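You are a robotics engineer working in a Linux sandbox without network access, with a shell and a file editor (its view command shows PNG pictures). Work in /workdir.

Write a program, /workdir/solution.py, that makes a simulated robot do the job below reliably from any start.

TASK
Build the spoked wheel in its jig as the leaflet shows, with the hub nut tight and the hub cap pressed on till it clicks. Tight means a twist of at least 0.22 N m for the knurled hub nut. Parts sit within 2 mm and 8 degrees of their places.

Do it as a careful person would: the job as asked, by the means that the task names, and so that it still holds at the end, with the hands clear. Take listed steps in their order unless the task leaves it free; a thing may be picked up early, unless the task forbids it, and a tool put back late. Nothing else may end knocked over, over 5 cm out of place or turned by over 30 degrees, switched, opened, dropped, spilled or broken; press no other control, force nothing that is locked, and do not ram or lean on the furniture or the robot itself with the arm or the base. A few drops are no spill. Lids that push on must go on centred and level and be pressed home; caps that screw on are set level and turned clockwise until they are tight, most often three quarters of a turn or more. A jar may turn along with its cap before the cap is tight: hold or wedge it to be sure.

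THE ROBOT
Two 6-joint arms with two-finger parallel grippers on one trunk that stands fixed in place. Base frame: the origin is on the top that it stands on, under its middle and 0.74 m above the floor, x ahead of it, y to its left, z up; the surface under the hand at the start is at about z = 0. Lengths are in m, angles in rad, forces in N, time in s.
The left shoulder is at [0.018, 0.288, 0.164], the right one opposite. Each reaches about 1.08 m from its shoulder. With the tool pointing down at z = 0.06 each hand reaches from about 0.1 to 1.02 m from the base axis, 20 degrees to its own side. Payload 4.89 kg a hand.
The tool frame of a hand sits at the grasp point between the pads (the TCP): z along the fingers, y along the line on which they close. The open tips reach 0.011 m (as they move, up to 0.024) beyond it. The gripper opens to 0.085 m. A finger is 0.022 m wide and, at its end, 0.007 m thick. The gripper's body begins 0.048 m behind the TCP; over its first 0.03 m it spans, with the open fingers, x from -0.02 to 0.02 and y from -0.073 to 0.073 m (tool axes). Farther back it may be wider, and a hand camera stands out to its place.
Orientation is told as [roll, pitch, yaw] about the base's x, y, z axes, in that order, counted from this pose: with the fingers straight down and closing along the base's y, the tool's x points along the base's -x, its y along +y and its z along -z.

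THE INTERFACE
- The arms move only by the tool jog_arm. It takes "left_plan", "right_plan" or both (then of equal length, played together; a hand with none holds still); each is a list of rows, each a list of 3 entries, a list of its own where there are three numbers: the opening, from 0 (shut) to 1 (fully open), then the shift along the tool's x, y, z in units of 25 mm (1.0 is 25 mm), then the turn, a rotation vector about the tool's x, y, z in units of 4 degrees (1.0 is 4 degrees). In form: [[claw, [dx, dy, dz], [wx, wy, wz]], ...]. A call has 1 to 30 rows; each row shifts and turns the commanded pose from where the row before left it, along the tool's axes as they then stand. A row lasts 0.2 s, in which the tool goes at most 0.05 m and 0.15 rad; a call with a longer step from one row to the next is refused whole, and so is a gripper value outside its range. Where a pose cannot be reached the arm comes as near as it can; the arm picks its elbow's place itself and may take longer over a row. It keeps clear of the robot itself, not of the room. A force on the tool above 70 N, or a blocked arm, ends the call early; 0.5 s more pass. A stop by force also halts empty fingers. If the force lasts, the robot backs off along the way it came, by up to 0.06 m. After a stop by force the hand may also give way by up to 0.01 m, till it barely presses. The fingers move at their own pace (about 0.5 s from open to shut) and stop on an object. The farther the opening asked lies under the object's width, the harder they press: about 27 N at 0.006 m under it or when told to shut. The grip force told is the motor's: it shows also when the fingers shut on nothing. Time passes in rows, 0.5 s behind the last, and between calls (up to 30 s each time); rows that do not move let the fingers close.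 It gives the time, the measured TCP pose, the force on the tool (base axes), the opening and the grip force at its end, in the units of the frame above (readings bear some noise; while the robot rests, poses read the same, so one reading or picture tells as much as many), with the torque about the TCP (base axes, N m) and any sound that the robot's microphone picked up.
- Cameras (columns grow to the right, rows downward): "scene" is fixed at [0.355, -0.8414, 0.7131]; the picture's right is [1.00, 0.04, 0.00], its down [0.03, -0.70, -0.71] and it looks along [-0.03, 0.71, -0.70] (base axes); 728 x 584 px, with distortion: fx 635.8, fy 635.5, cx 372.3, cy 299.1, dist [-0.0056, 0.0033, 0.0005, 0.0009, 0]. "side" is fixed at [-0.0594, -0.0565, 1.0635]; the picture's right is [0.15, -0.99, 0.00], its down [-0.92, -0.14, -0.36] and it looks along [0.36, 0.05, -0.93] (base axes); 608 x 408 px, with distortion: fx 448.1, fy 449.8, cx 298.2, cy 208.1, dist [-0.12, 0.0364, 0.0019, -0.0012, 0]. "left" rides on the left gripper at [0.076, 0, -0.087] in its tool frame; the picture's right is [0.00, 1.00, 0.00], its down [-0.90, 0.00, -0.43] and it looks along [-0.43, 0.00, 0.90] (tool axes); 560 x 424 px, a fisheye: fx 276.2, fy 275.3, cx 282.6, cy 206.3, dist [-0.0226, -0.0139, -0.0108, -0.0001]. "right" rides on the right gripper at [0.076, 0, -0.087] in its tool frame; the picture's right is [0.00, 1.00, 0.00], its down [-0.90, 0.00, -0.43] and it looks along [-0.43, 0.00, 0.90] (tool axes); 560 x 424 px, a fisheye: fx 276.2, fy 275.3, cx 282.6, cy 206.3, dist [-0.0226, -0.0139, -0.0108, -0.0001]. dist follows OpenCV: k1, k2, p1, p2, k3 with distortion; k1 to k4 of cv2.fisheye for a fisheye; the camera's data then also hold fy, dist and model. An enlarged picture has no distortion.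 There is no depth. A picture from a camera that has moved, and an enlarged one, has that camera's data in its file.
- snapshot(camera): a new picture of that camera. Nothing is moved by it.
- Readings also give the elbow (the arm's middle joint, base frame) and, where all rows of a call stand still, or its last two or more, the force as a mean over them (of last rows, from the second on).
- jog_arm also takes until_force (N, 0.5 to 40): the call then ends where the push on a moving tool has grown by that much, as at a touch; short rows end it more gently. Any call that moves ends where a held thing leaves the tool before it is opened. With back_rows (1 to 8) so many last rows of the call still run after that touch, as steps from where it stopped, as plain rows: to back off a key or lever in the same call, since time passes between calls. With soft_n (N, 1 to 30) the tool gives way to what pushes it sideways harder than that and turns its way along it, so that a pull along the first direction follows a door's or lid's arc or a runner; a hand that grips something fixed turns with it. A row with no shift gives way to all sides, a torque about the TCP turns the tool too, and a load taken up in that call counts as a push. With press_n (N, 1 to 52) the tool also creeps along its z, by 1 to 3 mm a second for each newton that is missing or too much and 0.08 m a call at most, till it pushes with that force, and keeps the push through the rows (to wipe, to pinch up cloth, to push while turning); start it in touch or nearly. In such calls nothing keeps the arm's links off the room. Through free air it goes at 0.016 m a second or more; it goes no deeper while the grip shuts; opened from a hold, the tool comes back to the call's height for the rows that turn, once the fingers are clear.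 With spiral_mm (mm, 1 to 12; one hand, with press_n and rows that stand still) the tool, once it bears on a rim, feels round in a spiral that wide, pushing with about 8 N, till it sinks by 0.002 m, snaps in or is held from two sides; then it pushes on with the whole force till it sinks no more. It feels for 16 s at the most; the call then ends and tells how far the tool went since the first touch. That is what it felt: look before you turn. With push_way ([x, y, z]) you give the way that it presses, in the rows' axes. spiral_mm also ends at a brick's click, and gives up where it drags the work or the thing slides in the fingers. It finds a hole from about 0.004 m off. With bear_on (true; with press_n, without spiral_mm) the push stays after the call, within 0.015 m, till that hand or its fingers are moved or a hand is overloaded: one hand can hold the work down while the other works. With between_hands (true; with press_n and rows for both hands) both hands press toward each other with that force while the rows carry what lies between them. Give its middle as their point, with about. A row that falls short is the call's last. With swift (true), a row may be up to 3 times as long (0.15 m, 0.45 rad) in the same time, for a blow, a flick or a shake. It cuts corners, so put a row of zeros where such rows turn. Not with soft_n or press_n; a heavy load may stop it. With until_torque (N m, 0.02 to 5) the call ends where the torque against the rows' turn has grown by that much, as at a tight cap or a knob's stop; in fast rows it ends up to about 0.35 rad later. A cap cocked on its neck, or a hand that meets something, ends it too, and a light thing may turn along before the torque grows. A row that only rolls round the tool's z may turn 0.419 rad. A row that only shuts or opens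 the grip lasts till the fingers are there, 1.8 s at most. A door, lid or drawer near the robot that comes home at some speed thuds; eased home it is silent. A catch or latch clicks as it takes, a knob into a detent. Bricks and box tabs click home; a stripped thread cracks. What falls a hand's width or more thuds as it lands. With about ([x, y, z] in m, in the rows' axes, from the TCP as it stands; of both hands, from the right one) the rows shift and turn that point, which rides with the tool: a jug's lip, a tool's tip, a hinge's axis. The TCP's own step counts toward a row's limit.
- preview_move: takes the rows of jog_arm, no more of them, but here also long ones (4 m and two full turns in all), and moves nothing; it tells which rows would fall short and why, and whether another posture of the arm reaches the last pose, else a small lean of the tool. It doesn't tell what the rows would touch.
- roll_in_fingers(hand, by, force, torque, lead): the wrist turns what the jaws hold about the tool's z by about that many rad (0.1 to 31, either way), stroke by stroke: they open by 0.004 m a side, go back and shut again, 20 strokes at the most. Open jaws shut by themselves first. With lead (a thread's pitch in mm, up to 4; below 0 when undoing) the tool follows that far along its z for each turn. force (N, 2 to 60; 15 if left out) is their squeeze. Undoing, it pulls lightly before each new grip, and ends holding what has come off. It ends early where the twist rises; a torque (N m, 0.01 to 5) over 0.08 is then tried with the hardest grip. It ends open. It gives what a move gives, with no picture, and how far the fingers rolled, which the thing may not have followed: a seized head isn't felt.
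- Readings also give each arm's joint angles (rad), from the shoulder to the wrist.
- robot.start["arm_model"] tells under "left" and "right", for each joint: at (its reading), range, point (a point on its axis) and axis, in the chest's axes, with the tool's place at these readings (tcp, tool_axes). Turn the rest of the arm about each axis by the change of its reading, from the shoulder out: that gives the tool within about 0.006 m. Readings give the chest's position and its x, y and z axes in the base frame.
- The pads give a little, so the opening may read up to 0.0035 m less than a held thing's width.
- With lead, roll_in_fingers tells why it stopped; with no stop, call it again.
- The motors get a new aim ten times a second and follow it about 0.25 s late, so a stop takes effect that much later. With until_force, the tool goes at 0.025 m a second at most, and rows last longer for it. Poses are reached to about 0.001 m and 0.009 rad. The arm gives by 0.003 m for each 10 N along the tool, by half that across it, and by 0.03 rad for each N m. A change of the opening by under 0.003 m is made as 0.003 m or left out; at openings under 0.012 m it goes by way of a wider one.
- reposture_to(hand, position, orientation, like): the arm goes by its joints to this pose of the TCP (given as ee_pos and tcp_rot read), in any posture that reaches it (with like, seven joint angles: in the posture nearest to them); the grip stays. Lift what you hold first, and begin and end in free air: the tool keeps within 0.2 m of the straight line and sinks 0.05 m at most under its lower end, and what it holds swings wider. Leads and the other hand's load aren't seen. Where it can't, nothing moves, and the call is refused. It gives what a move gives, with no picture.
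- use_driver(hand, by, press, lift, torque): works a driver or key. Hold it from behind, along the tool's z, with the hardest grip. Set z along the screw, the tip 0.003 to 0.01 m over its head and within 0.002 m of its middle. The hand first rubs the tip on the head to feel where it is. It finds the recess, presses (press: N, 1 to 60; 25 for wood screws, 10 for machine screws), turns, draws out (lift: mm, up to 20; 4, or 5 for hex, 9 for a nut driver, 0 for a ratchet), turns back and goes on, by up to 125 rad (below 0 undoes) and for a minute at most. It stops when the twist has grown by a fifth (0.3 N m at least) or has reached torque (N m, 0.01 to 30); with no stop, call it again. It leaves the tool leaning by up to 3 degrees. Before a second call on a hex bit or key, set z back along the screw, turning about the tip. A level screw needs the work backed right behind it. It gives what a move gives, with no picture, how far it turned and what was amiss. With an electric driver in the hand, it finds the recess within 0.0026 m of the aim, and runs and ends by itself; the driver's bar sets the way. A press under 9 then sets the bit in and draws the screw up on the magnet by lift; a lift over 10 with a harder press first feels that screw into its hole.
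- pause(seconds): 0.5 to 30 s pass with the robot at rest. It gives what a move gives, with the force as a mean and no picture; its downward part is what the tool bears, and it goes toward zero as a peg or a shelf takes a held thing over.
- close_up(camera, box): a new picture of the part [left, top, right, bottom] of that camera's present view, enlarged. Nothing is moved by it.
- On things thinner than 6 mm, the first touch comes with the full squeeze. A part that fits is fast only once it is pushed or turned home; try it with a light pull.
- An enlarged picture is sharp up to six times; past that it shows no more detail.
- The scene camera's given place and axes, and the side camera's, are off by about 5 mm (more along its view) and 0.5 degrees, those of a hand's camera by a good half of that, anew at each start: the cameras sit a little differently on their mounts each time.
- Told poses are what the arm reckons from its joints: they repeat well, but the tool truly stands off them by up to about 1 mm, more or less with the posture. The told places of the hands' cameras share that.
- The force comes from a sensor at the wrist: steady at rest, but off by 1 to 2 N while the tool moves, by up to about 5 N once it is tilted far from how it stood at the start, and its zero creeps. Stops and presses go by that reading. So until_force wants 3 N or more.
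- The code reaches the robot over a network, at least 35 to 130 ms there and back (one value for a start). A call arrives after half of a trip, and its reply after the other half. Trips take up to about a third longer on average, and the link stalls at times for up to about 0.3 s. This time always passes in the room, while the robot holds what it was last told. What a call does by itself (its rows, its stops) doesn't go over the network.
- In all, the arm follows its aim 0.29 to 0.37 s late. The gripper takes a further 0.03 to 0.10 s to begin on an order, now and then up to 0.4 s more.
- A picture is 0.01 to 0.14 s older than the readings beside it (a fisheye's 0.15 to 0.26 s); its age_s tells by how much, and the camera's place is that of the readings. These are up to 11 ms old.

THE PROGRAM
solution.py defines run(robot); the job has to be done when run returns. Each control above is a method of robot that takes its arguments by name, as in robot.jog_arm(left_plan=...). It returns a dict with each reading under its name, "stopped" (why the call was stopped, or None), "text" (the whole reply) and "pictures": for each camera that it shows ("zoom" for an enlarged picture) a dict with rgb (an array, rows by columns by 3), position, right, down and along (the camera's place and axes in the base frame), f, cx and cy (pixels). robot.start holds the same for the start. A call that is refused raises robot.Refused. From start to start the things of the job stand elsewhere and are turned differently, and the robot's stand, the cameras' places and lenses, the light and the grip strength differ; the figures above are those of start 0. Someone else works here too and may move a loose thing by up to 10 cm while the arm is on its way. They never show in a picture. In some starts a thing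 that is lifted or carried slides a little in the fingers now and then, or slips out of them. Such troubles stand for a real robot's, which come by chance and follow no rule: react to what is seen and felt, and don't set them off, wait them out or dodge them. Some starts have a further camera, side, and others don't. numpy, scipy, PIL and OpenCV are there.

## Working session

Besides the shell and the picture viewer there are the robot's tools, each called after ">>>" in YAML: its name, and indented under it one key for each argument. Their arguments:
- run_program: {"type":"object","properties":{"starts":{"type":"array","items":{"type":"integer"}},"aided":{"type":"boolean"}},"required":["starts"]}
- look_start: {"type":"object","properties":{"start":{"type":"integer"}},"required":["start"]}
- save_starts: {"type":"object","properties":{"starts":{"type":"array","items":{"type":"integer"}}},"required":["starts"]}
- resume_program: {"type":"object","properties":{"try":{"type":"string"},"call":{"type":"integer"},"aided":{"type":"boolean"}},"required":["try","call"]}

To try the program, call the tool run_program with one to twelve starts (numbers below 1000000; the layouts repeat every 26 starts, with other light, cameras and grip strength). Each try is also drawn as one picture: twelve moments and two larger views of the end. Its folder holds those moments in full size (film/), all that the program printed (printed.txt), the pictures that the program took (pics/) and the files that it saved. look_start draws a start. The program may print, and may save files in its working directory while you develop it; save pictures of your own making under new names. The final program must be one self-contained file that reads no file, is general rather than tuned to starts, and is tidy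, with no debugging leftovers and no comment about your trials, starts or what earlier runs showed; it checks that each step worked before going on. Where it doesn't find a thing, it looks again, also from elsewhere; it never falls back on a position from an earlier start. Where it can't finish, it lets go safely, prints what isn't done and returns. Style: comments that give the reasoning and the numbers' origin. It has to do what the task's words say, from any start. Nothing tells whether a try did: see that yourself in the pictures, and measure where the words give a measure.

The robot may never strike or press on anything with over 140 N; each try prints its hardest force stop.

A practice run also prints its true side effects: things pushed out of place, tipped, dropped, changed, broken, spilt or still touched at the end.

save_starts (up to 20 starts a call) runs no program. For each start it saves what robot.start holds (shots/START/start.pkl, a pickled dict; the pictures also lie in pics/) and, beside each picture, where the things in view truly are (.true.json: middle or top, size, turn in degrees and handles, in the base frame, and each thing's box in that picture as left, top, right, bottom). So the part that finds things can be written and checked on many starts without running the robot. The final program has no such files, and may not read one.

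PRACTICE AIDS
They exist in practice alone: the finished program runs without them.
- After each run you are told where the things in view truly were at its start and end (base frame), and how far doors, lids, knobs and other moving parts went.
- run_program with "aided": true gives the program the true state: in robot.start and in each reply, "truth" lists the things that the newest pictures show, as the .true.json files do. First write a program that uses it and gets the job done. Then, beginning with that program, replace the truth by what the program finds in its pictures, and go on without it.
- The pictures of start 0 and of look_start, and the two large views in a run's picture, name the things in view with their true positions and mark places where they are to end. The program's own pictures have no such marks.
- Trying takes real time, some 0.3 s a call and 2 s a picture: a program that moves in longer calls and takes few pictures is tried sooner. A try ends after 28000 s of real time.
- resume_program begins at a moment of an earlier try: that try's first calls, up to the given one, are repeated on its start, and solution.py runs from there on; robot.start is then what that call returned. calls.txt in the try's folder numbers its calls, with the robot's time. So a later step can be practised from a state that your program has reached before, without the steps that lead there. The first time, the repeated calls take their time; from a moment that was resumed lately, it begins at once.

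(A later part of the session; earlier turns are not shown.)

```bash
cd /workdir && cat src/80_job.py | head -420
```

```text
# --------------------------------------------------------------------------
# The job
# --------------------------------------------------------------------------

@dataclass(eq=False)
class Step:
    name: str
    kind: Kind
    guide: Kind     # the part that centres it; None for the jig's pin
    height: float   # of its foot when it is set on, in mm, from the parts' sizes
    spin: float = 0.0     # from a low pin of the rim

    @property
    def place(self):
        """Where its part sits, in the rim's axes, with no play."""
        return turn(z=self.spin) @ shift(PIN_CIRCLE * (self.kind is SPOKE), 0, self.height * MM)


# In the leaflet's order.
STEPS = [Step("hub", HUB, None, 14.5),
         *(Step(f"lower spoke {k + 1}", SPOKE, HUB, 26.5, k * FIFTH) for k in range(5)),
         Step("ring", RING, HUB, 31.0, FIFTH / 2),
         *(Step(f"upper spoke {k + 1}", SPOKE, RING, 43.2, (k + 0.5) * FIFTH) for k in range(5)),
         Step("cover", COVER, HUB, 47.5), Step("nut", NUT, HUB, 61.3),
         Step("bush", BUSH, HUB, 48.5), Step("cap", CAP, BUSH, 70.5)]

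# From these places of the right hand its camera sees all of the mat.
STATIONS = ((0.5, -0.33), (0.33, -0.4), (0.13, -0.15), (0.19, 0.2), (0.46, 0.2))
NUT_TOP = 67.5 * MM     # when it is down on the cover
NUT_TWIST = 0.35        # N m; 0.22 is asked for, the rest allows for the wrist sensor's error


class Job:
    def __init__(self, robot):
        readings = dict(robot.start)
        self.robot, self.arms = robot, {side: Arm(robot, side, readings) for side in OTHER}
        self.arm = self.arms["right"]       # the arm at work; the other one is parked
        self.bench = None
        self.done = {}                      # the part that went in at each step
        self.grasp = None                   # the last one made
        self.searches = []                  # those still to be made for what is missing
        self.offsets = cycle([(0, 0), (0.04, 0.03), (0.05, -0.02)])     # each survey looks from other places

    @property
    def to_do(self):
        return [step for step in STEPS if step not in self.done]

    # ---- getting about

    def room(self, arm, tools):
        load = apply(arm.hold, arm.part.kind.shape.corners[::3]) if arm.part else np.zeros((0, 3))
        return self.bench.room(arm.side, tools, max(arm.claw, arm.read("opening")), arm.part, load)

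    def route(self, arm, target, then=()):
        """The lowest way up, across and down to a pose that keeps 15 mm off everything, and from whose end
        the arm can go on through the poses `then`. None if there is none."""
        refusals = 0
        for height, detour in product((CRUISE, 0.22, 0.3, 0.38), ((), [(0.3, 0.0)], [arm.ready[:2, 3] * 1.2])):
            stations = [raised(arm.tool, height), *(fingers_down(*p, height) for p in detour), raised(target, height)]
            legs = [swept(arm.side, a, b) for a, b in zip(stations, stations[1:])]
            if None in legs:
                continue
            poses = sum(legs, [])
            poses = straight(arm.tool, stations[0]) * int(arm.tool[2, 3] < height - 2 * MM) + poses
            poses += straight(stations[-1], target) * int(target[2, 3] < height)
            room = self.room(arm, [arm.tool, *poses])
            if room.min() > min(15 * MM, room[0] - 2 * MM, room[-1] - 2 * MM):
                if arm.can_follow([*poses, *then]):
                    return poses
                refusals += 1
                if refusals == 2:       # two ways can't both be at fault, so the pose itself is
                    break
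        return None

    def go(self, *targets, arm=None):
        """Goes to the first of the poses that there is a way to, and returns it."""
        arm = arm or self.arm
        arm.unpark()
        for target in targets:
            poses = self.route(arm, target)
            if poses:
                arm.move([*poses, target])
                if norm((arm.tool - target)[:3, 3]) > 3 * MM:
                    arm.settle(target)
                return target
        raise NoWay(f"the {arm.side} hand has no way to where it is needed")

    def easiest(self, arm, tools, margin=0.0):
        """Those of the poses that have room, the one with the least roll of the wrist first."""
        free = [(tool, joints_for(arm.side, tool)) for tool, room in zip(tools, self.room(arm, tools)) if room > margin]
        rolls = [(tool, abs(joints[5] - arm.joints[5]) + abs(joints[5]) ** 2 / 4) for tool, joints in free
                 if joints is not None]
        return [tool for tool, _ in sorted(rolls, key=lambda pair: pair[1])]

    def use(self, side):
        other = self.arms[OTHER[side]]
        if not other.parked:
            self.go(other.ready, arm=other)
            other.park()
        self.arm = self.arms[side]
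        self.arm.unpark()
        if not self.arm.calibrated:
            self.calibrate()

    # ---- looking

    def over_wheel(self, tool, height=CRUISE):
        """The pose, turned like `tool`, from which the camera sees the hub past the fingers and what they hold."""
        return raised(pose(self.bench.rim[:3, 3] + 0.04 * UP, tool[:3, :3]) @ shift(-0.035, 0, 0.04 - height), height)

    def calibrate(self):
        """Finds how the camera truly sits on its hand: seen from opposite sides, the rim has to be in one place."""
        arm, bench, views, rims = self.arm, self.bench, [], []
        facing = (joints_for(arm.side, fingers_down(*bench.rim[:2, 3], CRUISE))[0]) * MIRROR[arm.side][1, 1]
        around = np.concatenate([grid(15 * MM, 1.5 * MM) + z * MM * UP for z in range(-8, 9, 2)])
        for spin, height in ((-1.57, 0.27), (-1.57, 0.11), (1.57, 0.11), (1.57, 0.27)):
            self.go(self.over_wheel(fingers_down(0, 0, 0, facing + spin), height))
            views.append(arm.close_up(bench.rim[:3, 3] + 0.04 * UP, 0.13))
            rim = best_match(views[-1:], RIM, [bench.rim], around, 1.5 * MM)
            rim = fit(views[-1:], RIM, rim, np.array([3, 3, 3, 5, 5, 0]) * MM, 2 * MM)
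            if not rims:
                rim = best_match(views, RIM_PINS, [rim @ turn(z=a) for a in np.linspace(-FIFTH / 2, FIFTH / 2, 73)],
                              grid(0, 1), 1.5 * MM)
                bench.rim = shift(*rim[:2, 3]) @ turn(z=yaw_of(rim))
            rims.append(rim[:3, 3])
        # First the camera's shift alone, from where each picture puts the rim; then everything, from the edges.
        terms = np.concatenate([np.c_[np.eye(3)[:, :2], -view.camera[:3, :3]] for view in views])
        x, y, *offset = np.linalg.lstsq(terms, np.concatenate(rims), rcond=None)[0]
        for view in views:
            view.camera = view.camera @ shift(*offset)
        rim = fit(views, RIM, pose((x, y, 0), bench.rim[:3, :3]), level(3 * MM, 0.02),
                  mount_spread=np.array([3, 3, 3, 6, 6, 6]) * MM)
        if support(views, RIM, rim) < 0.45:
            raise Trouble("the jig with the rim is not where it seemed to be")
        arm.mount_error, arm.calibrated = inv(views[0].told) @ views[0].camera, True
        bench.rim = bench.pin = rim
        bench.board = pose(rim[:3, 3], bench.board[:3, :3])

    def survey(self):
        """Pictures of the whole bench from above the leaflet's top, and a search in them for the jig and the parts."""
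        arm, views, offset = self.arms["right"], [], next(self.offsets)
        if arm.calibrated:
            self.use(arm.side)
        if self.bench:
            arm.claw = WIDE_OPEN
            self.go(arm.ready)
        for station in STATIONS:
            arm.by_joints(joints_for(arm.side, fingers_down(*np.add(station, offset), 0.35), slack=0.02))
            views.append(arm.snapshot())
        if not arm.calibrated:
            self.bench = Bench(views)
            self.calibrate()
        for view in views:
            view.camera = view.told @ arm.mount_error
        self.bench.find_missing(views, self.bench.rim[:3, 3], 0.65)
        if not self.bench.lost:
            self.bench.map_clutter()

    def look_round(self, point):
        """Searches the surroundings of a point from three directions, some 0.4 rad apart and as steep as may be."""
        arm, bench, point = self.arm, self.bench, np.r_[point[:2], 0.02]
        arm.claw, wide, close = WIDE_OPEN, [], []
        tools = [shift(*point) @ turn(*lean) @ fingers_down(0, 0, 0, k * np.pi / 2) @ shift(-0.04, 0, -0.25)
                 for lean in grid(0.7, 0.2) for k in range(4)]
        tools = self.easiest(arm, tools, 15 * MM)

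        def worth(tool):
            eye = (tool @ CAMERA_MOUNT)[:3, 3]
            hidden = np.any([shape.hides(apply(inv(place), point + grid(0.1, 0.05)), apply(inv(place), eye))
                             for shape, place in bench.tall_things()], axis=0).mean()
            spread = min([0.4, *(norm(unit(eye - point) - unit(view.camera[:3, 3] - point)) for view in wide)])
            roll = abs(joints_for(arm.side, tool)[5] - arm.joints[5])
            return spread - 0.4 * norm(unit(eye - point)[:2]) - 0.5 * hidden - 0.03 * roll

        for _ in range(3):
            self.go(*sorted(tools, key=worth, reverse=True)[:12])
            wide.append(arm.snapshot())
            close.append(arm.close_up(point, 0.16))
        bench.find_strays(close, point, 0.14)
        bench.find_missing(wide, point, 0.35)

    def plan_search(self, point):
        """A missing part is sought where it was last seen, then from high above, then place by place."""
        points = self.bench.rim[:3, 3] + grid(0.61, 0.2)
        points = points[(read_map(self.bench.to_tall, points) > 0) & (points[:, 0] > 0)]
        self.searches = [partial(self.look_round, p) for p in (point, *sorted(points, key=lambda p: norm(p - point)))]
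        self.searches.insert(1, self.survey)

    def take_stock(self):
        """Goes on searching till every part is accounted for."""
        if not self.arms["right"].calibrated:
            self.survey()
        if self.bench.incomplete and not self.searches:
            self.plan_search(self.bench.rim[:3, 3])
        while self.bench.incomplete and self.searches:
            with suppress(NoWay):
                self.searches.pop(0)()

    def lose(self, part):
        """Forgets a part's place. After a mere guess that proved wrong, the search goes on where it left off."""
        self.bench.parts.remove(part)
        self.bench.lost.append(part)
        if not (part.guessed and self.searches):
            self.plan_search(part.middle)

    def look_at(self, part):
        """Measures a loose part from close by, and makes sure that it is what it seemed from afar."""
        bench, kind = self.bench, part.kind
        view, others = self.arm.close_up(part.middle, kind.shape.radius + 20 * MM), bench.things(part)
        spin = 0.25 if kind is SPOKE else FIFTH / 2
        score, place = best(locate(view, kind, part.place, radius * MM, spin, others) for radius in (5, 15))
        seen = Part(kind, place)
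        if not part.rests_on(0, BOARD_TOP, RACK_TOP):
            seen.place = fit([view], kind.shape, place, np.array([2, 2, 1.5, 60, 60, 60]) * MM, 2 * MM, others)
            score = merit(view, kind, seen.place, others)
        elif score < 0.72:      # it may lie another way up, or be a look-alike
            found = [(score + 0.08, seen)]
            for other in (kind, *{HUB: [RING], RING: [COVER]}.get(kind, [])):
                for tilt in np.radians(other.tilts if other is kind else [0]):
                    guess = shift(*part.middle[:2], part.foot) @ other.resting(tilt)
                    score, place = locate(view, other, guess, 18 * MM, np.pi, others)
                    found.append((score, Part(other, place)))
            score, seen = best(found)
        if seen.kind is not kind and score > 0.5:
            bench.parts = [other for other in bench.parts if other.kind is not seen.kind] + [seen]
        if seen.kind is not kind or score <= 0.5 or bench.clashes(seen, part):
            bench.ruled_out.append((kind, part.middle))
            raise Lost(part, "is not where it was seen")
        part.place, part.guessed = seen.place, False

    def look_in_hand(self, doubt):
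        """Measures how the part lies in the fingers: as it was gripped, when only its depth is unsure, or slid and
        swung. Free to do that, a fit always gains a little, so it has to gain much unless there is doubt already."""
        arm, kind = self.arm, self.arm.part.kind
        views = [arm.close_up(arm.part.middle, kind.shape.radius + 14 * MM)]
        tool = views[0].hand[0][1]
        held, tips = tool @ arm.hold, apply(tool, (0, 0, tip_reach(kind.width) - kind.depth))
        place = best_match(views, kind.shape, [held], np.linspace(-3, 3, 7)[:, None] * MM * tool[:3, 2], 0.7 * MM)
        place = fit(views, kind.shape, place, np.array([1.2, 0.7, 1.6, 4, 6, 50]) * MM, 1.5 * MM, axes=tool)
        swung = [turned_about(tips, *tool[:3, 1] * a) @ held for a in np.linspace(-0.42, 0.42, 15)]
        slid = best_match(views, kind.shape, swung, grid(14 * MM, MM) @ tool[:3, [0, 2, 1]].T, 0.8 * MM)
        slid = fit(views, kind.shape, slid, np.array([2, 0.7, 2, 20, 150, 50]) * MM, 1.5 * MM, axes=tool)
        if support(views, kind.shape, slid) > support(views, kind.shape, place) + (0.08 if doubt else 0.18):
            place = slid
        arm.hold, arm.part.place = inv(tool) @ place, place

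    def measure_rim(self, view):
        """The rim lies loose between the jig's stops, so it may have turned a little."""
        turned = [self.bench.rim @ turn(z=a) for a in np.linspace(-0.1, 0.1, 21)]
        rim = best_match([view], RIM_PINS, turned, grid(0, 1), MM)
        self.bench.rim = fit([view], RIM, rim, level(2 * MM, 0.03), 2 * MM, self.bench.things())

    def look_at_wheel(self, step):
        """Measures the rim and the step's guide with the hand turned as it will be, so the arm's errors cancel."""
        arm, bench = self.arm, self.bench
        if step.kind.period:
            self.measure_rim(arm.close_up(bench.rim[:3, 3] + 0.04 * UP, 0.12))
        if step.guide is None:
            views = [arm.close_up(apply(bench.pin, PIN.middle), 0.03)]
            bench.pin = fit(views, PIN, bench.rim, level(MM, 0), 2 * MM, bench.things())
        else:
            guide = self.guide(step)
            view = arm.close_up(guide.middle, 0.045)
            _, guide.place = locate(view, guide.kind, guide.place, 2.5 * MM, 0.15 * (step.kind is SPOKE), bench.things(guide))

    def unseated_spokes(self):
        """Looks at the whole wheel, and returns the steps whose spokes something has knocked out of their seats."""
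        arm, bench, unseated = self.arm, self.bench, []
        steps = [step for step in self.done if step.kind is SPOKE]
        if steps:
            arm.claw = WIDE_OPEN
            self.go(*self.easiest(arm, [self.over_wheel(fingers_down(0, 0, 0, k * np.pi / 4), 0.2) for k in range(8)]))
            view = arm.close_up(bench.rim[:3, 3] + 0.04 * UP, 0.12)
            self.measure_rim(view)
            for step in steps:
                seat, others = bench.rim @ step.place, bench.things(self.done[step])
                in_view = len(view.outline(SPOKE.shape, seat, others)[0]) > 50
                if in_view and locate(view, SPOKE, seat, 2.5 * MM, 0.05, others)[0] < 0.5:
                    unseated.append(step)
        return unseated

    def guide(self, step):
        return next(part for part in self.bench.parts if part.kind is step.guide)

    def seats(self, step):
        """The poses, all alike, in which the step's part sits right."""
        rim = self.bench.rim @ turn(z=step.spin)
        guide = self.guide(step).place if step.guide else self.bench.pin
        if step.kind is SPOKE:      # from its pin to the middle of its slot, 20 mm out from the hub's axis
            pin = apply(rim, (PIN_CIRCLE, 0, 0))
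            slot = yaw_of(rim) + wrap(yaw_of(guide) - yaw_of(rim), FIFTH)
            x, y = pin[:2] - guide[:2, 3] - 20 * MM * np.array([np.cos(slot), np.sin(slot)])
            return [shift(*pin[:2], step.height * MM) @ turn(z=np.arctan2(y, x))]
        return [shift(*guide[:2, 3], step.height * MM) @ turn(z=yaw_of(rim) + spin)
                for spin in np.arange(0, 6.2, step.kind.period or np.pi / 8)]

    # ---- handling

    def fits(self, grasp, part, step):
        """Whether the hand, holding the part so, has reach and room at one of its seats."""
        tools = [shift(z=10 * MM) @ seat @ inv(part.place) @ grasp.tool for seat in self.seats(step)]
        pairs = ([tool, self.over_wheel(tool)] for tool in tools)
        return any(all(joints_for(grasp.side, tool, -0.03) is not None for tool in pair)
                   and self.bench.room(grasp.side, pair, grasp.opening, part, clutter=False).min() > 3 * MM for pair in pairs)

    def choose(self, part, step=None):
        """Yields (cost, grasp) for the grasps from which a part can be set down or go to the step's seat, best first."""
        blocked = 0
        for grasps in grasps_of(self.bench, part, self.arm):
            while grasps and blocked < 12:      # after so many, it is the part that has no way out, not the fingers
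                costs = [grasp.cost + 1.2 * (grasp.side != self.arm.side) for grasp in grasps]      # changing arms is slow
                grasp = grasps.pop(np.argmin(costs))
                if grasp.set_down or not step or self.fits(grasp, part, step):
                    if self.bench.in_wheel(part):
                        grasp.way_out = self.bench.way_out(part, grasp.tool, grasp.width)
                    if grasp.way_out is None:
                        blocked += 1
                        grasps = [other for other in grasps if not close_by(other.tool, grasp.tool)]
                    else:
                        yield min(costs), grasp

    def approach(self, part, step):
        """Picks a grasp, puts its arm to work, and returns the grasp and the way to stand off from it."""
        for _, grasp in self.choose(part, step):
            self.use(grasp.side)
            arm, behind = self.arm, grasp.tool @ shift(z=-STAND_OFF)
            arm.claw, descent = grasp.opening, straight(behind, grasp.tool)
            if close_by(arm.tool, behind):
                if arm.can_follow([behind, *descent]):
                    return grasp, straight(arm.tool, behind)
            elif poses := self.route(arm, behind, descent):
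                return grasp, poses
        self.bench.ruled_out.append((part.kind, part.middle))
        raise Lost(part, "seems to lie where no hand can get at it")

    def take(self, part, step):
        """Looks at a part from the posture in which it will be taken, so that the arm's errors cancel, and lifts it."""
        for look in range(3):
            grasp, poses = self.approach(part, step)
            if look and close_by(self.arm.tool, poses[-1]):
                break
            self.arm.move([*poses, poses[-1]])
            before = part.middle
            self.look_at(part)
            grasp.tool = shift(*part.middle - before) @ grasp.tool
        arm, kind, self.grasp = self.arm, part.kind, grasp
        tips = grasp.tool @ shift(z=tip_reach(grasp.width))        # they go fast only while clear of part and clutter
        sunk = max(-apply(inv(tips) @ part.place, kind.shape.corners)[:, 2].min(), (tips[2, 3] - CLUTTER_TOP) / tips[2, 2])
        arm.settle(grasp.tool @ shift(z=-min(sunk + 6 * MM, STAND_OFF)))
        fault = self.close_on(part, grasp)
        if fault:
            self.bench.tried.append(grasp.tool)
            arm.part = None
            arm.grip(grasp.opening)
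            arm.move(straight(arm.tool, poses[-1]))
            raise Lost(part, fault)
        free = raised(arm.tool, grasp.tool[2, 3] + 0.04 + 0.02 * self.bench.in_wheel(part))
        arm.move(through(arm.tool, free, lifted(grasp.tool)))

    def close_on(self, part, grasp):
        """Feels its way down round the part and grips it. Returns what went wrong, if anything did."""
        arm = self.arm
        # A spoke is too thin to trust the reckoned height, so the fingertips go on till they touch what it lies on.
        farther = 3.5 * MM * (part.kind is SPOKE and part.rests_on(0, BOARD_TOP))
        if arm.touch(shift(z=-farther) @ grasp.tool, force=4) and (inv(arm.tool) @ grasp.tool)[2, 3] > 2.5 * MM:
            return "could not be reached, as the fingers met something"
        arm.grip(grasp.width - SQUEEZE)
        if abs(arm.read("opening") - grasp.width) > 2.5 * MM:
            return "was not between the fingers as they closed"
        x, _, z = (inv(arm.tool) @ grasp.tool)[:3, 3]     # the pads centre the part; the hand's other errors stay
        arm.part, arm.hold = part, shift(x, 0, z) @ inv(grasp.tool) @ part.place
        # What lies in the wheel may be caught in it, and must not take the wheel along. No part weighs over 4 N.
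        if arm.follow(grasp.way_out, until_force=10):
            return "is caught in the wheel"
        return None

    def ways_to_mat(self):
        """Yields routes to just over free patches of the mat where a hand can take the held part better."""
        arm, bench, part = self.arm, self.bench, self.arm.part
        lean, bank = self.grasp.set_down or (0, 0)
        attitude = turn(x=bank) @ fingers_down(0, 0, 0, 0, lean) if self.grasp.set_down else inv(arm.hold)
        turned = [turn(z=k * np.pi / 6) @ attitude for k in range(12)]
        held = [Part(part.kind, tool @ arm.hold) for tool in turned]
        turned = [shift(*-it.middle[:2], 15 * MM - it.foot) @ tool for it, tool in zip(held, turned)]
        spots = MAP[::5, ::5][(bench.bare & (MAP[..., 0] > 0.1) & (np.abs(MAP[..., 1]) < 0.46))[::5, ::5]]
        spots = spots[[joints_for(arm.side, fingers_down(x, y, 0.03), -0.04) is not None for x, y, _ in spots]]
        cramped = 0.06 - bench.gaps(np.c_[spots, np.full(len(spots), part.kind.shape.radius)], part)
        for spot in spots[np.argsort(norm(spots - part.middle) + norm(spots - bench.rim[:3, 3]) + 25 * cramped)][:100]:
            for tool in self.easiest(arm, [shift(*spot) @ tool for tool in turned], 12 * MM)[:4]:
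                down = shift(z=-15 * MM) @ tool
                part.place = Part(part.kind, down @ arm.hold).laid_on(0)
                costs = (grasp.cost for grasps in grasps_of(bench, part, arm) for grasp in grasps)
                if (self.room(arm, [down @ shift(z=-STAND_OFF)])[0] > 12 * MM
                        and any(cost < max(self.grasp.cost - 1, DETOUR) for cost in costs)):
                    yield self.route(arm, tool, [down])

    def set_down(self):
        """Sets the held part on the mat or, failing that, back where it was taken."""
        arm, part = self.arm, self.arm.part
        poses = next(filter(None, islice(self.ways_to_mat(), 20)), None)
        if poses:
            arm.move(poses)
            arm.touch(shift(z=-30 * MM) @ poses[-1], force=4)
            part.place = part.laid_on(0)
        else:
            if not close_by(arm.tool, lifted(self.grasp.tool)):
                self.go(lifted(self.grasp.tool))
            arm.move(straight(arm.tool, shift(z=0.04) @ self.grasp.tool))
            arm.touch(self.grasp.tool, force=4)
            self.bench.tried.append(self.grasp.tool)
        arm.let_go()
        arm.move(straight(arm.tool, arm.tool @ shift(z=-STAND_OFF)))

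    def fetch(self, step):
        """Ends with a part for the step held so that it can go straight to its seat."""
        parts = self.bench.loose(step.kind)
        if not parts:
            raise Trouble(f"no {step.kind.name} is to be seen")
        # A spoke that has strayed from its rack is in the way of others, so it goes first, from the top down.
        if strays := [part for part in parts if not part.rests_on(RACK_TOP)]:
```

```bash
cd /workdir && sed -n 414,660p src/80_job.py
```

```text
    def fetch(self, step):
        """Ends with a part for the step held so that it can go straight to its seat."""
        parts = self.bench.loose(step.kind)
        if not parts:
            raise Trouble(f"no {step.kind.name} is to be seen")
        # A spoke that has strayed from its rack is in the way of others, so it goes first, from the top down.
        if strays := [part for part in parts if not part.rests_on(RACK_TOP)]:
            part = max(strays, key=lambda p: p.middle[2])
        else:
            part = min(parts, key=lambda p: next(self.choose(p, step), [99])[0])
        for _ in range(5):
            self.take(part, step)
            if self.grasp.set_down is None:
                return part
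            self.set_down()
        raise Trouble(f"the {part.kind.name} can't be brought upright")

    def feel_for_seat(self, target, kind):
        """Lowers the held part toward its seat, and tells whether it got there."""
        arm, below = self.arm, shift(z=-3 * MM) @ target
        home = target[2, 3] + (1.8 if kind is NUT else 3) * MM      # from 3 mm it drops in, but the nut has a shoulder there
        arm.touch(below)
        # Dragged over an edge, the round parts rock and creep in the fingers, so they first try spot by spot.
        for offset in sorted(grid(1.2 * MM, 0.8 * MM), key=norm)[1:]:
            if arm.tool[2, 3] > home and not kind.period:
                arm.move([shift(z=3 * MM) @ arm.tool, shift(*offset) @ raised(target, arm.tool[2, 3] + 3 * MM)])
                arm.touch(shift(*offset) @ below, force=4)
        for _ in range(2):
            if arm.tool[2, 3] > home:
                arm.follow([arm.tool] * 5, press_n=10, spiral_mm=3, push_way=(-arm.tool[2, :3]).tolist())
        return arm.tool[2, 3] < home

    def set_in(self, step):
        """Brings the held part into its seat, and ends with it bearing there, still held."""
        arm, kind = self.arm, step.kind
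        for attempt in range(3):
            self.go(*self.easiest(arm, [self.over_wheel(seat @ inv(arm.hold)) for seat in self.seats(step)]))
            self.look_in_hand(doubt=attempt > 0)
            self.look_at_wheel(step)
            target = min((seat @ inv(arm.hold) for seat in self.seats(step)),
                         key=lambda tool: norm(rotvec(inv(arm.tool) @ tool)))
            tips = hand_balls(kind.width)[:6]
            tips[:, :3] = apply(shift(z=2 * MM) @ target, tips[:, :3])
            if self.bench.gaps(tips, arm.part, clutter=False).min() < 0:
                raise Trouble(f"the {kind.name} has slid too far in the fingers")
            above = shift(z=kind.entry + 5 * MM) @ target
            arm.move(through(arm.tool, raised(above, CRUISE - 0.02), above))
            arm.settle(above)
            if self.feel_for_seat(target, kind):
                return
            arm.settle(raised(arm.tool, CRUISE))
        raise Trouble(f"the {kind.name} won't go into its seat")

    def check_seat(self, part, step):
        """Looks whether the part, let go, lies as it should. Its seat has under 1 mm of play."""
        arm, kind = self.arm, part.kind
        arm.move(straight(arm.tool, raised(arm.tool, CRUISE)))
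        arm.claw = max(arm.claw, 0.05)
        self.go(self.over_wheel(arm.tool))
        part.place = seat = min(self.seats(step), key=lambda s: norm(rotvec(inv(part.place) @ s)))
        view = arm.close_up(part.middle, kind.shape.radius + 10 * MM)
        _, part.place = locate(view, kind, seat, 4 * MM, 0.15, self.bench.things(part))
        if support([view], kind.shape, part.place, self.bench.things(part)) < 0.4:
            raise Lost(part, "is not in its seat")
        if apart(kind.shape, part.place, seat) > 2 * MM:
            self.look_at_wheel(step)        # setting the part in may have shifted the wheel in its jig
            if min(apart(kind.shape, part.place, seat) for seat in self.seats(step)) > 2.6 * MM:
                raise Trouble(f"the {kind.name} lies askew in its seat")

    def check_spokes(self):
        """Makes sure which spokes are in their seats; where one view leaves doubt, it looks from three sides."""
        for step in self.unseated_spokes():
            self.lose(self.done.pop(step))
        if self.bench.missing(SPOKE):
            self.take_stock()
        for step, part in product(self.to_do, self.bench.loose(SPOKE)):
            if step.kind is SPOKE and apart(SPOKE.shape, part.place, self.bench.rim @ step.place) < 3 * MM:
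                self.done[step], part.built = part, True

    def in_the_way(self):
        """The part, if any, that has to come out of the wheel before the next step.

        That is what fell into it, then what is built over an empty seat or round a part that no hand can get at.
        """
        bench, step = self.bench, self.to_do[0]
        strays = sorted((part for part in bench.parts if not part.built and bench.in_wheel(part)),
                        key=lambda part: -part.middle[2])
        covered = any(other.height > step.height for other in self.done if step.kind is SPOKE)
        for part in strays:
            if next(self.choose(part), None):
                own = part.kind is step.kind and part.kind in (HUB, SPOKE) and len(strays) == 1
                return None if own and not covered else part
        if (strays or covered) and bench.loose(NUT) and len(self.done) > 1:
            top = max(other.height for other in self.done)
            layer = [other for other in self.done if other.height == top]
            for other in sorted(layer, key=lambda s: sum(norm(self.done[s].middle - part.middle) for part in strays)):
                if next(self.choose(self.done[other]), None):
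                    self.done[other].built = False
                    return self.done.pop(other)
        return None

    def steady_rim(self, helper):
        """Makes the helper press on the rim, which lies loose in the jig, with its shut fingertips."""
        bench = self.bench
        sweep = Shape()         # the room that the other hand needs while it turns the nut
        sweep.tube(0, 80, 95, 400)
        sweep.tube(0, 115, 145, 215)
        helper.claw, tools = 0.0, []
        for bearing, lean in product(np.radians(np.arange(30, 151, 15)), (0.7, 0.8)):
            # Leaning outward with the camera underneath, the fingertips' outer edge is their lowest.
            outward = -bearing * MIRROR[helper.side][1, 1]
            point = apply(shift(*bench.rim[:3, 3]) @ turn(z=outward), (RIM_RADIUS + MM, 0, RIM_TOP + 12 * MM))
            tools.append(fingers_down(*point, outward + np.pi, -lean) @ shift(-10 * MM, 0, -tip_reach(0)))
        rooms = bench.room(helper.side, tools, 0.0, more=[(sweep, bench.rim)])
        sideways = [abs(tool[1, 2]) for tool in tools]
        order = np.argsort(-np.minimum(rooms, 6 * MM) - np.multiply(sideways, MM))
        above = self.go(*[tools[k] for k in order if rooms[k] > 0], arm=helper)
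        helper.settle(above)
        helper.touch(shift(z=-20 * MM) @ above)
        helper.follow([helper.tool] * 6, press_n=15, bear_on=True, push_way=(-above[2, :3]).tolist())
        return above

    def run_nut_down(self, nut):
        """Turns the nut till it is tight, and feels whether it has come down on the cover."""
        arm, rolled, tight = self.arm, 0.0, False
        arm.claw = NUT.width + 12 * MM
        tools = [fingers_down(*nut.middle[:2], CRUISE, np.pi / 2 * MIRROR[arm.side][1, 1] + a) for a in (0, 0.4, -0.4)]
        grip = apply(nut.place, np.array(NUT.grips[0]) * MM)
        target = pose(grip, self.go(*tools)[:3, :3]) @ pad_offset(NUT, NUT.width, [(0, 1)])
        arm.settle(shift(z=15 * MM) @ target)
        arm.touch(target)
        # The thread has 5 mm to go at a pitch of 1.5 mm, which is 20 rad.
        while rolled < 30 and not tight and "nothing" not in str(arm.readings["stopped"]):
            rolled += max(arm.roll(by=12, lead=1.5, torque=NUT_TWIST), 3)
            tight = arm.twist(NUT_TWIST) > 0.75 * NUT_TWIST
        arm.claw = NUT.width + 12 * MM
        arm.settle(shift(z=12 * MM) @ target)
        arm.grip(29 * MM)       # just clear of the hub's shaft, over the nut's top
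        arm.touch(target, force=4)
        if not tight or arm.tool[2, 3] - tip_reach(29 * MM) > NUT_TOP + 2.2 * MM:
            arm.grip(NUT.width + 12 * MM)
            arm.touch(target)
            arm.roll(by=-25, lead=-1.5)
            arm.let_go()
            raise Trouble("the nut did not come down tight, and was undone again")
        nut.place = shift(z=NUT_TOP - 11 * MM - nut.foot) @ nut.place

    def tighten_nut(self, nut):
        """One hand holds the rim down, lest the wheel turn along, while the other turns the nut."""
        arm, helper = self.arm, self.arms[OTHER[self.arm.side]]
        self.use(helper.side)
        above = self.steady_rim(helper)
        self.arm = arm
        try:
            self.run_nut_down(nut)
        finally:
            arm.move(straight(arm.tool, raised(arm.tool, CRUISE)))
            helper.move(straight(helper.tool, shift(z=0.02) @ above))
            self.go(arm.ready)
            self.use(arm.side)

    def press_cap(self, cap):
        """Presses on the cap's crown with the shut fingertips till it clicks."""
        arm = self.arm
        crown = apply(cap.place, (0, 0, 22.5 * MM))
        on_crown = fingers_down(*crown, yaw_of(arm.tool @ FINGERS_DOWN)) @ shift(z=-tip_reach(0))
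        arm.grip(0)
        arm.move(straight(arm.tool, raised(on_crown, CRUISE)))
        arm.settle(shift(z=10 * MM) @ on_crown)
        arm.touch(shift(z=-4 * MM) @ on_crown, force=4)
        if abs(arm.tool[2, 3] - on_crown[2, 3]) < 2.5 * MM:     # otherwise it is cocked or gone, and is not to be forced
            for force in (20, 35, 52):      # push fits take 5 to 45 N
                if not arm.clicked:
                    arm.follow([arm.tool] * 8, press_n=force)
        arm.settle(raised(arm.tool, CRUISE + 0.01))
        if not arm.clicked:
            raise Trouble("the cap did not click")

    def do_step(self, step):
        part = self.fetch(step)
        self.arm.clicked = False
        self.set_in(step)
        self.arm.let_go()
        self.check_seat(part, step)
        if step.kind is NUT:
            self.tighten_nut(part)
        if step.kind is CAP:
            self.press_cap(part)
        self.done[step], part.built = part, True

    def do(self):
        for arm in self.arms.values():
            arm.move(through(arm.tool, raised(arm.tool, arm.ready[2, 3]), arm.ready))
            if arm is not self.arm:
                arm.park()
        setbacks = rounds = 0
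        while self.to_do and setbacks < 10 and rounds < 6 * len(STEPS):
            rounds += 1
            try:
                if self.arm.part:
                    self.set_down()
                if setbacks or rounds == 1:
                    self.take_stock()
                if self.bench.loose(NUT) and (setbacks or self.to_do[0].kind is not SPOKE):
                    self.check_spokes()
                if part := self.in_the_way():
                    self.take(part, None)
                    continue
                self.do_step(self.to_do[0])
            except (Trouble, self.robot.Refused) as trouble:
                print(f"{self.to_do[0].name}: {trouble}")
                setbacks += 1
                if isinstance(trouble, Lost):
                    self.lose(trouble.part)
            else:
                self.bench.tried, self.searches, setbacks = [], [], 0

    def withdraw(self):
        """Sets down what is still held, and takes the hand up and away from the work."""
        with suppress(Trouble, self.robot.Refused):
            if self.arm.part:
                self.set_down()
        with suppress(Trouble, self.robot.Refused):
            if self.bench:
                self.go(self.arm.ready, raised(self.arm.tool, 0.25))


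def run(robot):
    job = Job(robot)
    try:
        job.do()
    except (Trouble, robot.Refused) as trouble:
        print(trouble)
    job.withdraw()
    if job.to_do:
        print("Not done:", ", ".join(step.name for step in job.to_do))
    else:
        print("The wheel is built, the nut is tight and the cap has clicked.")
```

```bash
cd /workdir && cat src/50_bench.py
```

```text
# --------------------------------------------------------------------------
# What stands on the bench
# --------------------------------------------------------------------------

class Trouble(Exception):
    """A step did not work out; the message says how."""


CELL = 5 * MM
MAP = np.stack(np.meshgrid(np.arange(-0.08, 0.9, CELL), np.arange(-0.85, 0.75, CELL), [0.0], indexing="ij"),
               axis=-1)[:, :, 0]
ROBOT_FEET = (MAP[..., 0] < 0.14) & (np.abs(MAP[..., 1]) > 0.35)      # and what they hide from the cameras
CLUTTER_TOP = 28 * MM       # the racks and the peg board stay under this


def disc(radius):
    return cv2.getStructuringElement(cv2.MORPH_ELLIPSE, (2 * int(radius / CELL) + 1,) * 2)


def distance_map(taken):
    return cv2.distanceTransform(np.uint8(~taken), cv2.DIST_L2, 5) * CELL


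def read_map(values, points):
    index = np.clip((points[:, :2] - MAP[0, 0, :2]) / CELL + 0.5, 0, np.array(values.shape) - 1).astype(int)
    return values[index[:, 0], index[:, 1]]


def footprint(shape, place, margin):
    return shape.distance(apply(inv(place), MAP.reshape(-1, 3) + 2 * MM * UP)).reshape(MAP.shape[:2]) < margin


def match_footprint(bare, shape):
    """Where on the map a shape stands: no bare table just inside its outline, and much just outside."""
    ticks = np.arange(-62, 63) * CELL
    patch = np.stack(np.meshgrid(ticks, ticks, [2 * MM], indexing="ij"), axis=-1).reshape(-1, 3)
    matches = []
    for yaw in np.radians(np.arange(-45, 45)):
        inside = np.uint8(shape.distance(apply(turn(z=-yaw), patch)) < 0).reshape(len(ticks), -1)
        outer, inner = cv2.dilate(inside, disc(0.015)) - inside, inside - cv2.erode(inside, disc(0.015))
        score = cv2.filter2D(np.float32(bare), -1, outer / outer.sum() - 2.0 * inner / inner.sum(),
                             borderType=cv2.BORDER_CONSTANT)
        matches.append((score.max(), shift(*MAP.reshape(-1, 3)[score.argmax()]) @ turn(z=yaw)))
    return max(matches, key=lambda match: match[0])[1]


class Bench:
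    """The places of the jig, the leaflet, the parts and everything else, from wide pictures."""

    def __init__(self, views):
        cells = MAP.reshape(-1, 3)
        self.bare = np.any([view.sees(cells) & view.materials["bare"][view.cells(view.project(cells))]
                            for view in views], axis=0).reshape(MAP.shape[:2])
        self.board, self.leaflet = match_footprint(self.bare, BOARD), match_footprint(self.bare, LEAFLET)
        self.rim = self.pin = self.board
        self.parts = []
        self.lost = []          # parts as they lay when they went missing
        self.ruled_out = []     # (kind, point) where a close look found none
        self.tried = []         # tool poses of the grasps tried in the present step
        self.map_clutter()

    def things(self, but=None):
        return ([(BOARD, self.board), (RIM, self.rim), (PIN, self.pin), (LEAFLET, self.leaflet), (MAST, np.eye(4))]
                + [(part.kind.shape, part.place) for part in self.parts if part is not but])

    def tall_things(self):
        return [(LEAFLET, self.leaflet), (MAST, np.eye(4)), *((PARKED_ARM, shoulder_at(s, PARKED[0])) for s in OTHER)]

    def loose(self, kind):
        return [part for part in self.parts if part.kind is kind and not part.built]

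    def map_clutter(self):
        """Whatever covers the table and has no model: tall where it is wide, like a wall, else low."""
        for part in self.parts:
            if part.foot < 2 * MM:
                self.bare |= footprint(part.kind.shape, part.place, 12 * MM)
        known = footprint(BOARD, self.board, 12 * MM) | footprint(LEAFLET, self.leaflet, 12 * MM)
        unknown = ~(self.bare | known | ROBOT_FEET) & (MAP[..., 0] > 0.06)
        low, tall = (cv2.morphologyEx(np.uint8(unknown), cv2.MORPH_OPEN, disc(r)) > 0 for r in (CELL, 0.065))
        # A side wall runs on beside the robot, where an elbow can swing into it, about 20 mm off the table's edge.
        wall = tall[np.abs(MAP[:, 0, 0] - 0.35) < 0.12].all(0, keepdims=True)
        self.to_low, self.to_tall = distance_map(low), distance_map(tall | (cv2.erode(np.uint8(wall), disc(0.02)) > 0))

    def gaps(self, balls, but=None, more=(), clutter=True):
        """How far each ball (x, y, z, radius) is from the nearest thing, up to 0.06 m."""
        centres, radii = balls[:, :3], balls[:, 3]
        gaps = np.minimum(read_map(self.to_tall, centres) - radii, 0.06)
        if clutter:
            over = np.maximum(centres[:, 2] - CLUTTER_TOP, 0)
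            gaps = np.minimum(gaps, np.hypot(read_map(self.to_low, centres), over) - radii)
        for shape, place in (*self.things(but), *more):
            local = apply(inv(place), centres)
            near = norm(local - np.clip(local, shape.corners.min(0), shape.corners.max(0))) - radii < gaps
            gaps[near] = np.minimum(gaps[near], shape.distance(local[near]) - radii[near])
        return gaps

    def room(self, side, tools, opening, but=None, load=np.zeros((0, 3)), more=(), clutter=True):
        """The least gap round the hand, its load and the forearm at each tool pose; -1 where it is out of reach."""
        room = np.full(len(tools), -1.0)
        postures = {k: joints for k, tool in enumerate(tools) if (joints := joints_for(side, tool, 0.02)) is not None}
        if not postures:
            return room
        hand = np.vstack([hand_balls(opening), np.c_[load, 0 * load[:, 0]]])
        balls = np.array([np.vstack([np.c_[apply(tools[k], hand[:, :3]), hand[:, 3]], arm_balls(side, joints)])
                          for k, joints in postures.items()])
        own = np.concatenate([apply(inv(shoulder_at(side, joints[0])), some[:, :3])
                              for joints, some in zip(postures.values(), balls)])
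        parked = (PARKED_ARM, shoulder_at(OTHER[side], PARKED[0]))
        gaps = np.minimum(self.gaps(balls.reshape(-1, 4), but, (parked, *more), clutter),
                          OWN_SHOULDER.distance(own) - balls[..., 3].ravel()).reshape(balls.shape[:2])
        # The bulky parts are known less well than the fingers, so they get 8 mm more; only fingers may near the table.
        bulky = balls[..., 3] > 18 * MM
        over = balls[..., 2] - balls[..., 3]
        room[list(postures)] = (np.where(bulky | (over < MM), np.minimum(gaps, over), gaps) - 8 * MM * bulky).min(1)
        return room

    def in_wheel(self, part):
        return norm((part.middle - self.rim[:3, 3])[:2]) < RIM_RADIUS

    def way_out(self, part, tool, opening):
        """Tool poses that lift a gripped part out from between other things, keeping 2 mm off them if they can.
        None if the part or a finger would catch under something."""
        core, fingers = part.kind.shape.core, hand_balls(opening)[:18]
        points = apply(part.place, np.r_[core[::1 + len(core) // 60], part.kind.shape.edges[::2, 0]])
        balls = np.r_[np.c_[points, 0 * points[:, 0]], np.c_[apply(tool, fingers[:, :3]), fingers[:, 3]]]
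        shifts = np.concatenate([grid(33 * MM, 3 * MM) + z * MM * UP for z in range(0, 43, 3)])
        gaps = self.gaps((balls + np.c_[shifts, 0 * shifts[:, 0]][:, None]).reshape(-1, 4), part, clutter=False)
        gaps, start = gaps.reshape(len(shifts), -1).min(1), norm(shifts).argmin()
        toll = 10 ** np.clip(2 - gaps / MM, 0, 8)
        steps = cKDTree(shifts).sparse_distance_matrix(cKDTree(shifts), 5.3 * MM).tocsr().multiply(toll).tocsr()
        costs, before = dijkstra(steps, indices=start, return_predecessors=True)
        way = [np.where(shifts[:, 2] > 41 * MM, costs, np.inf).argmin()]
        while before[way[-1]] != start:
            way.append(before[way[-1]])
        if gaps[way].min() < min(gaps[start] - 0.3 * MM, -0.7 * MM):        # the places are known to about so much
            return None
        return [shift(*shifts[k]) @ tool for k in way[::-1]]

    def best_views(self, views, point):
        """The two views that show a point from nearest, with the leaflet and the shoulders out of the way."""
        clear = [view for view in views if view.sees(point + grid(0.025, 0.025), self.tall_things()).all()]
        return sorted(clear or views, key=lambda view: -view.scale(point))[:2]

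    def suspects(self, views, kind, points):
        """Those of the points that have the kind's colour in the views, the nearest views counting most."""
        total = weight = 1e-9
        for view in views:
            trust = view.sees(points) * view.scale(points) ** 6
            total, weight = total + trust * view.share(kind.material, points, kind.width), weight + trust
        return points[(total > 0.3 * weight) & (weight > 1)]

    def spot(self, views, kind, points, tilt):
        """Likely places of a part that lies at this tilt over one of the points: (merit, place)."""
        rest = kind.resting(tilt)
        height = apply(rest, kind.shape.middle)
        points = self.suspects(views, kind, points[self.unclaimed(kind, points)] + height) - height
        tiles, guesses = np.floor(points / 0.06), []
        for tile in np.unique(tiles, axis=0):     # within a tile the part shows much the same outline
            some = points[(tiles == tile).all(1)]
            centre = some.mean(0)
            near = self.best_views(views, centre + height)
            places = [shift(*centre) @ turn(z=spin) @ rest for spin in kind.spins(tilt, 2.5 * MM)]
            scores, which = search(near[:1], kind.shape, places, some - centre, 2.5 * MM)
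            guesses += [(s, p, shift(*p - centre) @ places[k], near) for s, p, k in zip(scores, some, which)]
        tried, found = [], []
        for _, point, guess, near in sorted(guesses, key=lambda g: -g[0]):
            if len(tried) < 2 * self.missing(kind) + 5 and all(norm(point - other) > 0.02 for other in tried):
                tried.append(point)
                ends = [guess, turned_about(point, 0, 0, np.pi) @ guess] if kind is SPOKE else [guess]
                score, place = best(locate(near[0], kind, end, 7 * MM, 0.15, self.things()) for end in ends)
                second, _ = locate(near[-1], kind, place, 3 * MM, 0, self.things())
                found.append((0.6 * score + 0.4 * second, place))
        return found

    def missing(self, kind):
        return kind.count - sum(part.kind is kind for part in self.parts)

    @property
    def incomplete(self):
        return any(self.missing(kind) for kind in KINDS)

    def gaps_round(self, part, but=None, clutter=True):
        core = apply(part.place, part.kind.shape.core)
        return self.gaps(np.c_[core, 0 * core[:, 0]], but, clutter=clutter)

    def buried(self, part, but=None):
        """The share of a part that would lie inside other things."""
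        return 1.0 if part.foot < -4 * MM else np.mean(self.gaps_round(part, but, clutter=False) < 0)

    def clashes(self, part, but=None):
        """Whether a part can't be there, as when the hub's flange is taken for the ring."""
        return self.buried(part, but) > 0.25

    def unclaimed(self, kind, points):
        """Which of the points lie off the known parts, and off the places where this kind was ruled out."""
        taken = [(other.middle, max(12 * MM, other.kind.width / 2)) for other in self.parts]
        taken += [(point, 12 * MM) for other, point in self.ruled_out if other is kind]
        return np.all([norm((points - point)[..., :2]) > radius for point, radius in [(0 * UP, 0), *taken]], axis=0)

    def floors(self, kind, centre, radius):
        """Points round a centre on the three level surfaces: the table, the jig's board and the racks."""
        region = (self.to_tall > 0) & ~footprint(LEAFLET, self.leaflet, 0) & ~ROBOT_FEET
        region &= norm((MAP - centre)[..., :2]) < radius
        on_board = footprint(BOARD, self.board, 0)
        # What passes for clutter may be a part not yet found, but a spoke is too narrow for that.
        on_table = ~on_board & ((self.to_low > 0) | (kind is not SPOKE))
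        return [MAP[region & on_table], MAP[region & on_board] + BOARD_TOP * UP,
                MAP[region & (self.to_low < 15 * MM)] + RACK_TOP * UP]

    def leads_on_floors(self, views, kind, centre, radius):
        """Parts of a kind that wide pictures seem to show, each with its merit over the least that is worth a look."""
        floors = self.floors(kind, centre, radius)
        leads, sure = [], 0.7 if kind is SPOKE else 0.45     # an empty rack looks a little like spokes
        for floor, tilt in product(floors[::-1] if kind is SPOKE else floors, np.radians(kind.tilts)):
            # The way that parts are laid out comes first; the others are tried while doubt remains.
            if sum(score > sure for score, _ in leads) < self.missing(kind) and len(floor):
                likely = 0.75 if leads else 1.0
                for score, place in self.spot(views, kind, floor, tilt):
                    part = Part(kind, place, guessed=True)
                    if self.unclaimed(kind, part.middle) and not self.clashes(part):
                        leads.append((likely * score, part))
        return [(score - sure + 0.23, part) for score, part in leads if score > sure - 0.23]

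    def find_missing(self, views, centre, radius):
        """Searches wide pictures for missing parts that lie on a level surface. A close look confirms them later."""
        leads = [lead for kind in KINDS for lead in self.leads_on_floors(views, kind, centre, radius)]
        leads.sort(key=lambda lead: -lead[0])
        wanted = [kind for kind in KINDS for _ in range(self.missing(kind))]
        # Look-alikes compete for the same sites, so the sites are shared out among all kinds at once.
        sites = [next(k for k, (_, other) in enumerate(leads) if norm((other.middle - part.middle)[:2]) < 20 * MM)
                 for _, part in leads]
        table, parts = np.zeros((len(wanted), len(leads))), {}
        for (score, part), site in zip(leads[::-1], sites[::-1]):
            table[[kind is part.kind for kind in wanted], site], parts[part.kind, site] = score, part
        for row, site in zip(*linear_sum_assignment(table, maximize=True)):
            if table[row, site] > 0 and not self.clashes(parts[wanted[row], site]):
                self.parts.append(parts[wanted[row], site])

    def leads_in_space(self, views, kind, points):
        """The poses of any height and tilt that fit best what the known parts leave unexplained in the views."""
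        known = [(part.kind.shape, part.place) for part in self.parts] + [(LEAFLET, self.leaflet @ shift(-8 * MM))]
        views = [view.without(known) for view in views]
        shares = [view.share(kind.material, points, kind.width) * view.sees(points) for view in views]
        points, leads = points[np.median(shares, axis=0) > 0.22], []      # on its edge, a spoke fills a third
        tiles = np.floor((points - points.min(0, initial=1)) / 0.1)
        # Seen coarsely, a part looks much the same either way round, so each share of its attitudes gives leads.
        for attitudes in np.array_split(kind.attitudes(3 * MM), 6 if kind is SPOKE else 3):
            guesses, taken = [], []
            for tile in np.unique(tiles, axis=0):
                some = points[(tiles == tile).all(1)]
                centre = some.mean(0)
                scores, which = search(views, kind.shape, shift(*centre) @ attitudes, some - centre, 2.5 * MM)
                guesses += zip(scores, some, which)
            for _, point, k in sorted(guesses, key=lambda guess: -guess[0]):
                if len(taken) < 4 and all(norm(point - other) > 11 * MM for other in taken):
                    taken.append(point)
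                    leads.append(shift(*point) @ attitudes[k])
        return leads

    def settle_lead(self, views, kind, lead):
        """Fits a lead to all the views, freely or on a surface that it nearly rests on: (merit, place)."""
        others, spread = self.things(), np.array([4, 4, 4, 200, 200, 200]) * MM
        free = fit(views, kind.shape, lead, spread, 5 * MM, others)
        free = best_match(views, kind.shape, free @ kind.slips(), grid(9 * MM, 1.5 * MM), MM)
        free = fit(views, kind.shape, free, spread, 2.5 * MM, others)
        if free[2, 2] < 0 and not kind.tilts[1:]:       # it is the same either way up
            free = free @ turned_about(kind.shape.middle, np.pi)
        propped = self.gaps_round(Part(kind, free)).min() < 6 * MM
        found = [(self.judge(views, kind, free) - 0.15 * (not propped), free)]
        for place, floor in product((lead, free), (0, BOARD_TOP)):
            laid = Part(kind, place).laid_on(floor)
            if apart(kind.shape, laid, place) < 5 * MM:
                laid = fit(views, kind.shape, laid, level(2 * MM, 0.05), 2 * MM, others)
                found.append((self.judge(views, kind, laid) + 0.05, laid))
        return best(found)

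    def judge(self, views, kind, place):
        """The arm's errors differ from view to view, so each view may shift the part a little before it judges."""
        if self.clashes(Part(kind, place)):
            return 0.0
        others = self.things()
        seen = [(view, kind, fit([view], kind.shape, place, level(MM, 0), 1.5 * MM, others), others) for view in views]
        looks = np.mean([merit(*sight) * np.sqrt(tint_match(*sight)) for sight in seen])
        return looks - self.buried(Part(kind, place))

    def find_strays(self, views, centre, radius):
        """Searches close-ups from several sides for missing parts, which may lie any way on top of other things."""
        for part in [part for part in self.parts if not part.built]:      # what fell may have knocked others away
            if all(view.sees(part.middle + grid(0.04, 0.04), self.tall_things()).all() for view in views):
                others = self.things(part)
                score, part.place = best(locate(view, part.kind, part.place, 8 * MM, 0.15, others) for view in views)
                if score < 0.5:
                    self.parts.remove(part)
        points = np.concatenate([(*centre[:2], z * MM) + grid(radius, 4 * MM) for z in range(2, 75, 5)])
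        for kind in KINDS:
            while self.missing(kind):
                leads = self.leads_in_space(views, kind, points)
                leads += [part.place for part in self.lost[-3:] if part.kind is kind]
                for floor, tilt in product(self.floors(kind, centre, radius)[:2], np.radians(kind.tilts)):
                    found = self.spot(views, kind, floor, tilt) if len(floor) else []
                    leads += [place for _, place in sorted(found, key=lambda lead: -lead[0])[:1]]
                score, place = best(self.settle_lead(views, kind, lead) for lead in leads)
                if 0.3 < score < 0.85:      # height and tilt show least from above, so a fit can be stuck in them
                    middle = apply(place, kind.shape.middle)
                    leads = [shift(z=z * MM) @ turned_about(middle, *tilt * place[:3, 1]) @ place
                             for z in (-8, 0, 8) for tilt in (-0.3, -0.15, 0, 0.15, 0.3)]
                    score, place = best([(score, place), *(self.settle_lead(views, kind, lead) for lead in leads)])
                if score < 0.5:
                    break
                self.parts.append(Part(kind, place))
```

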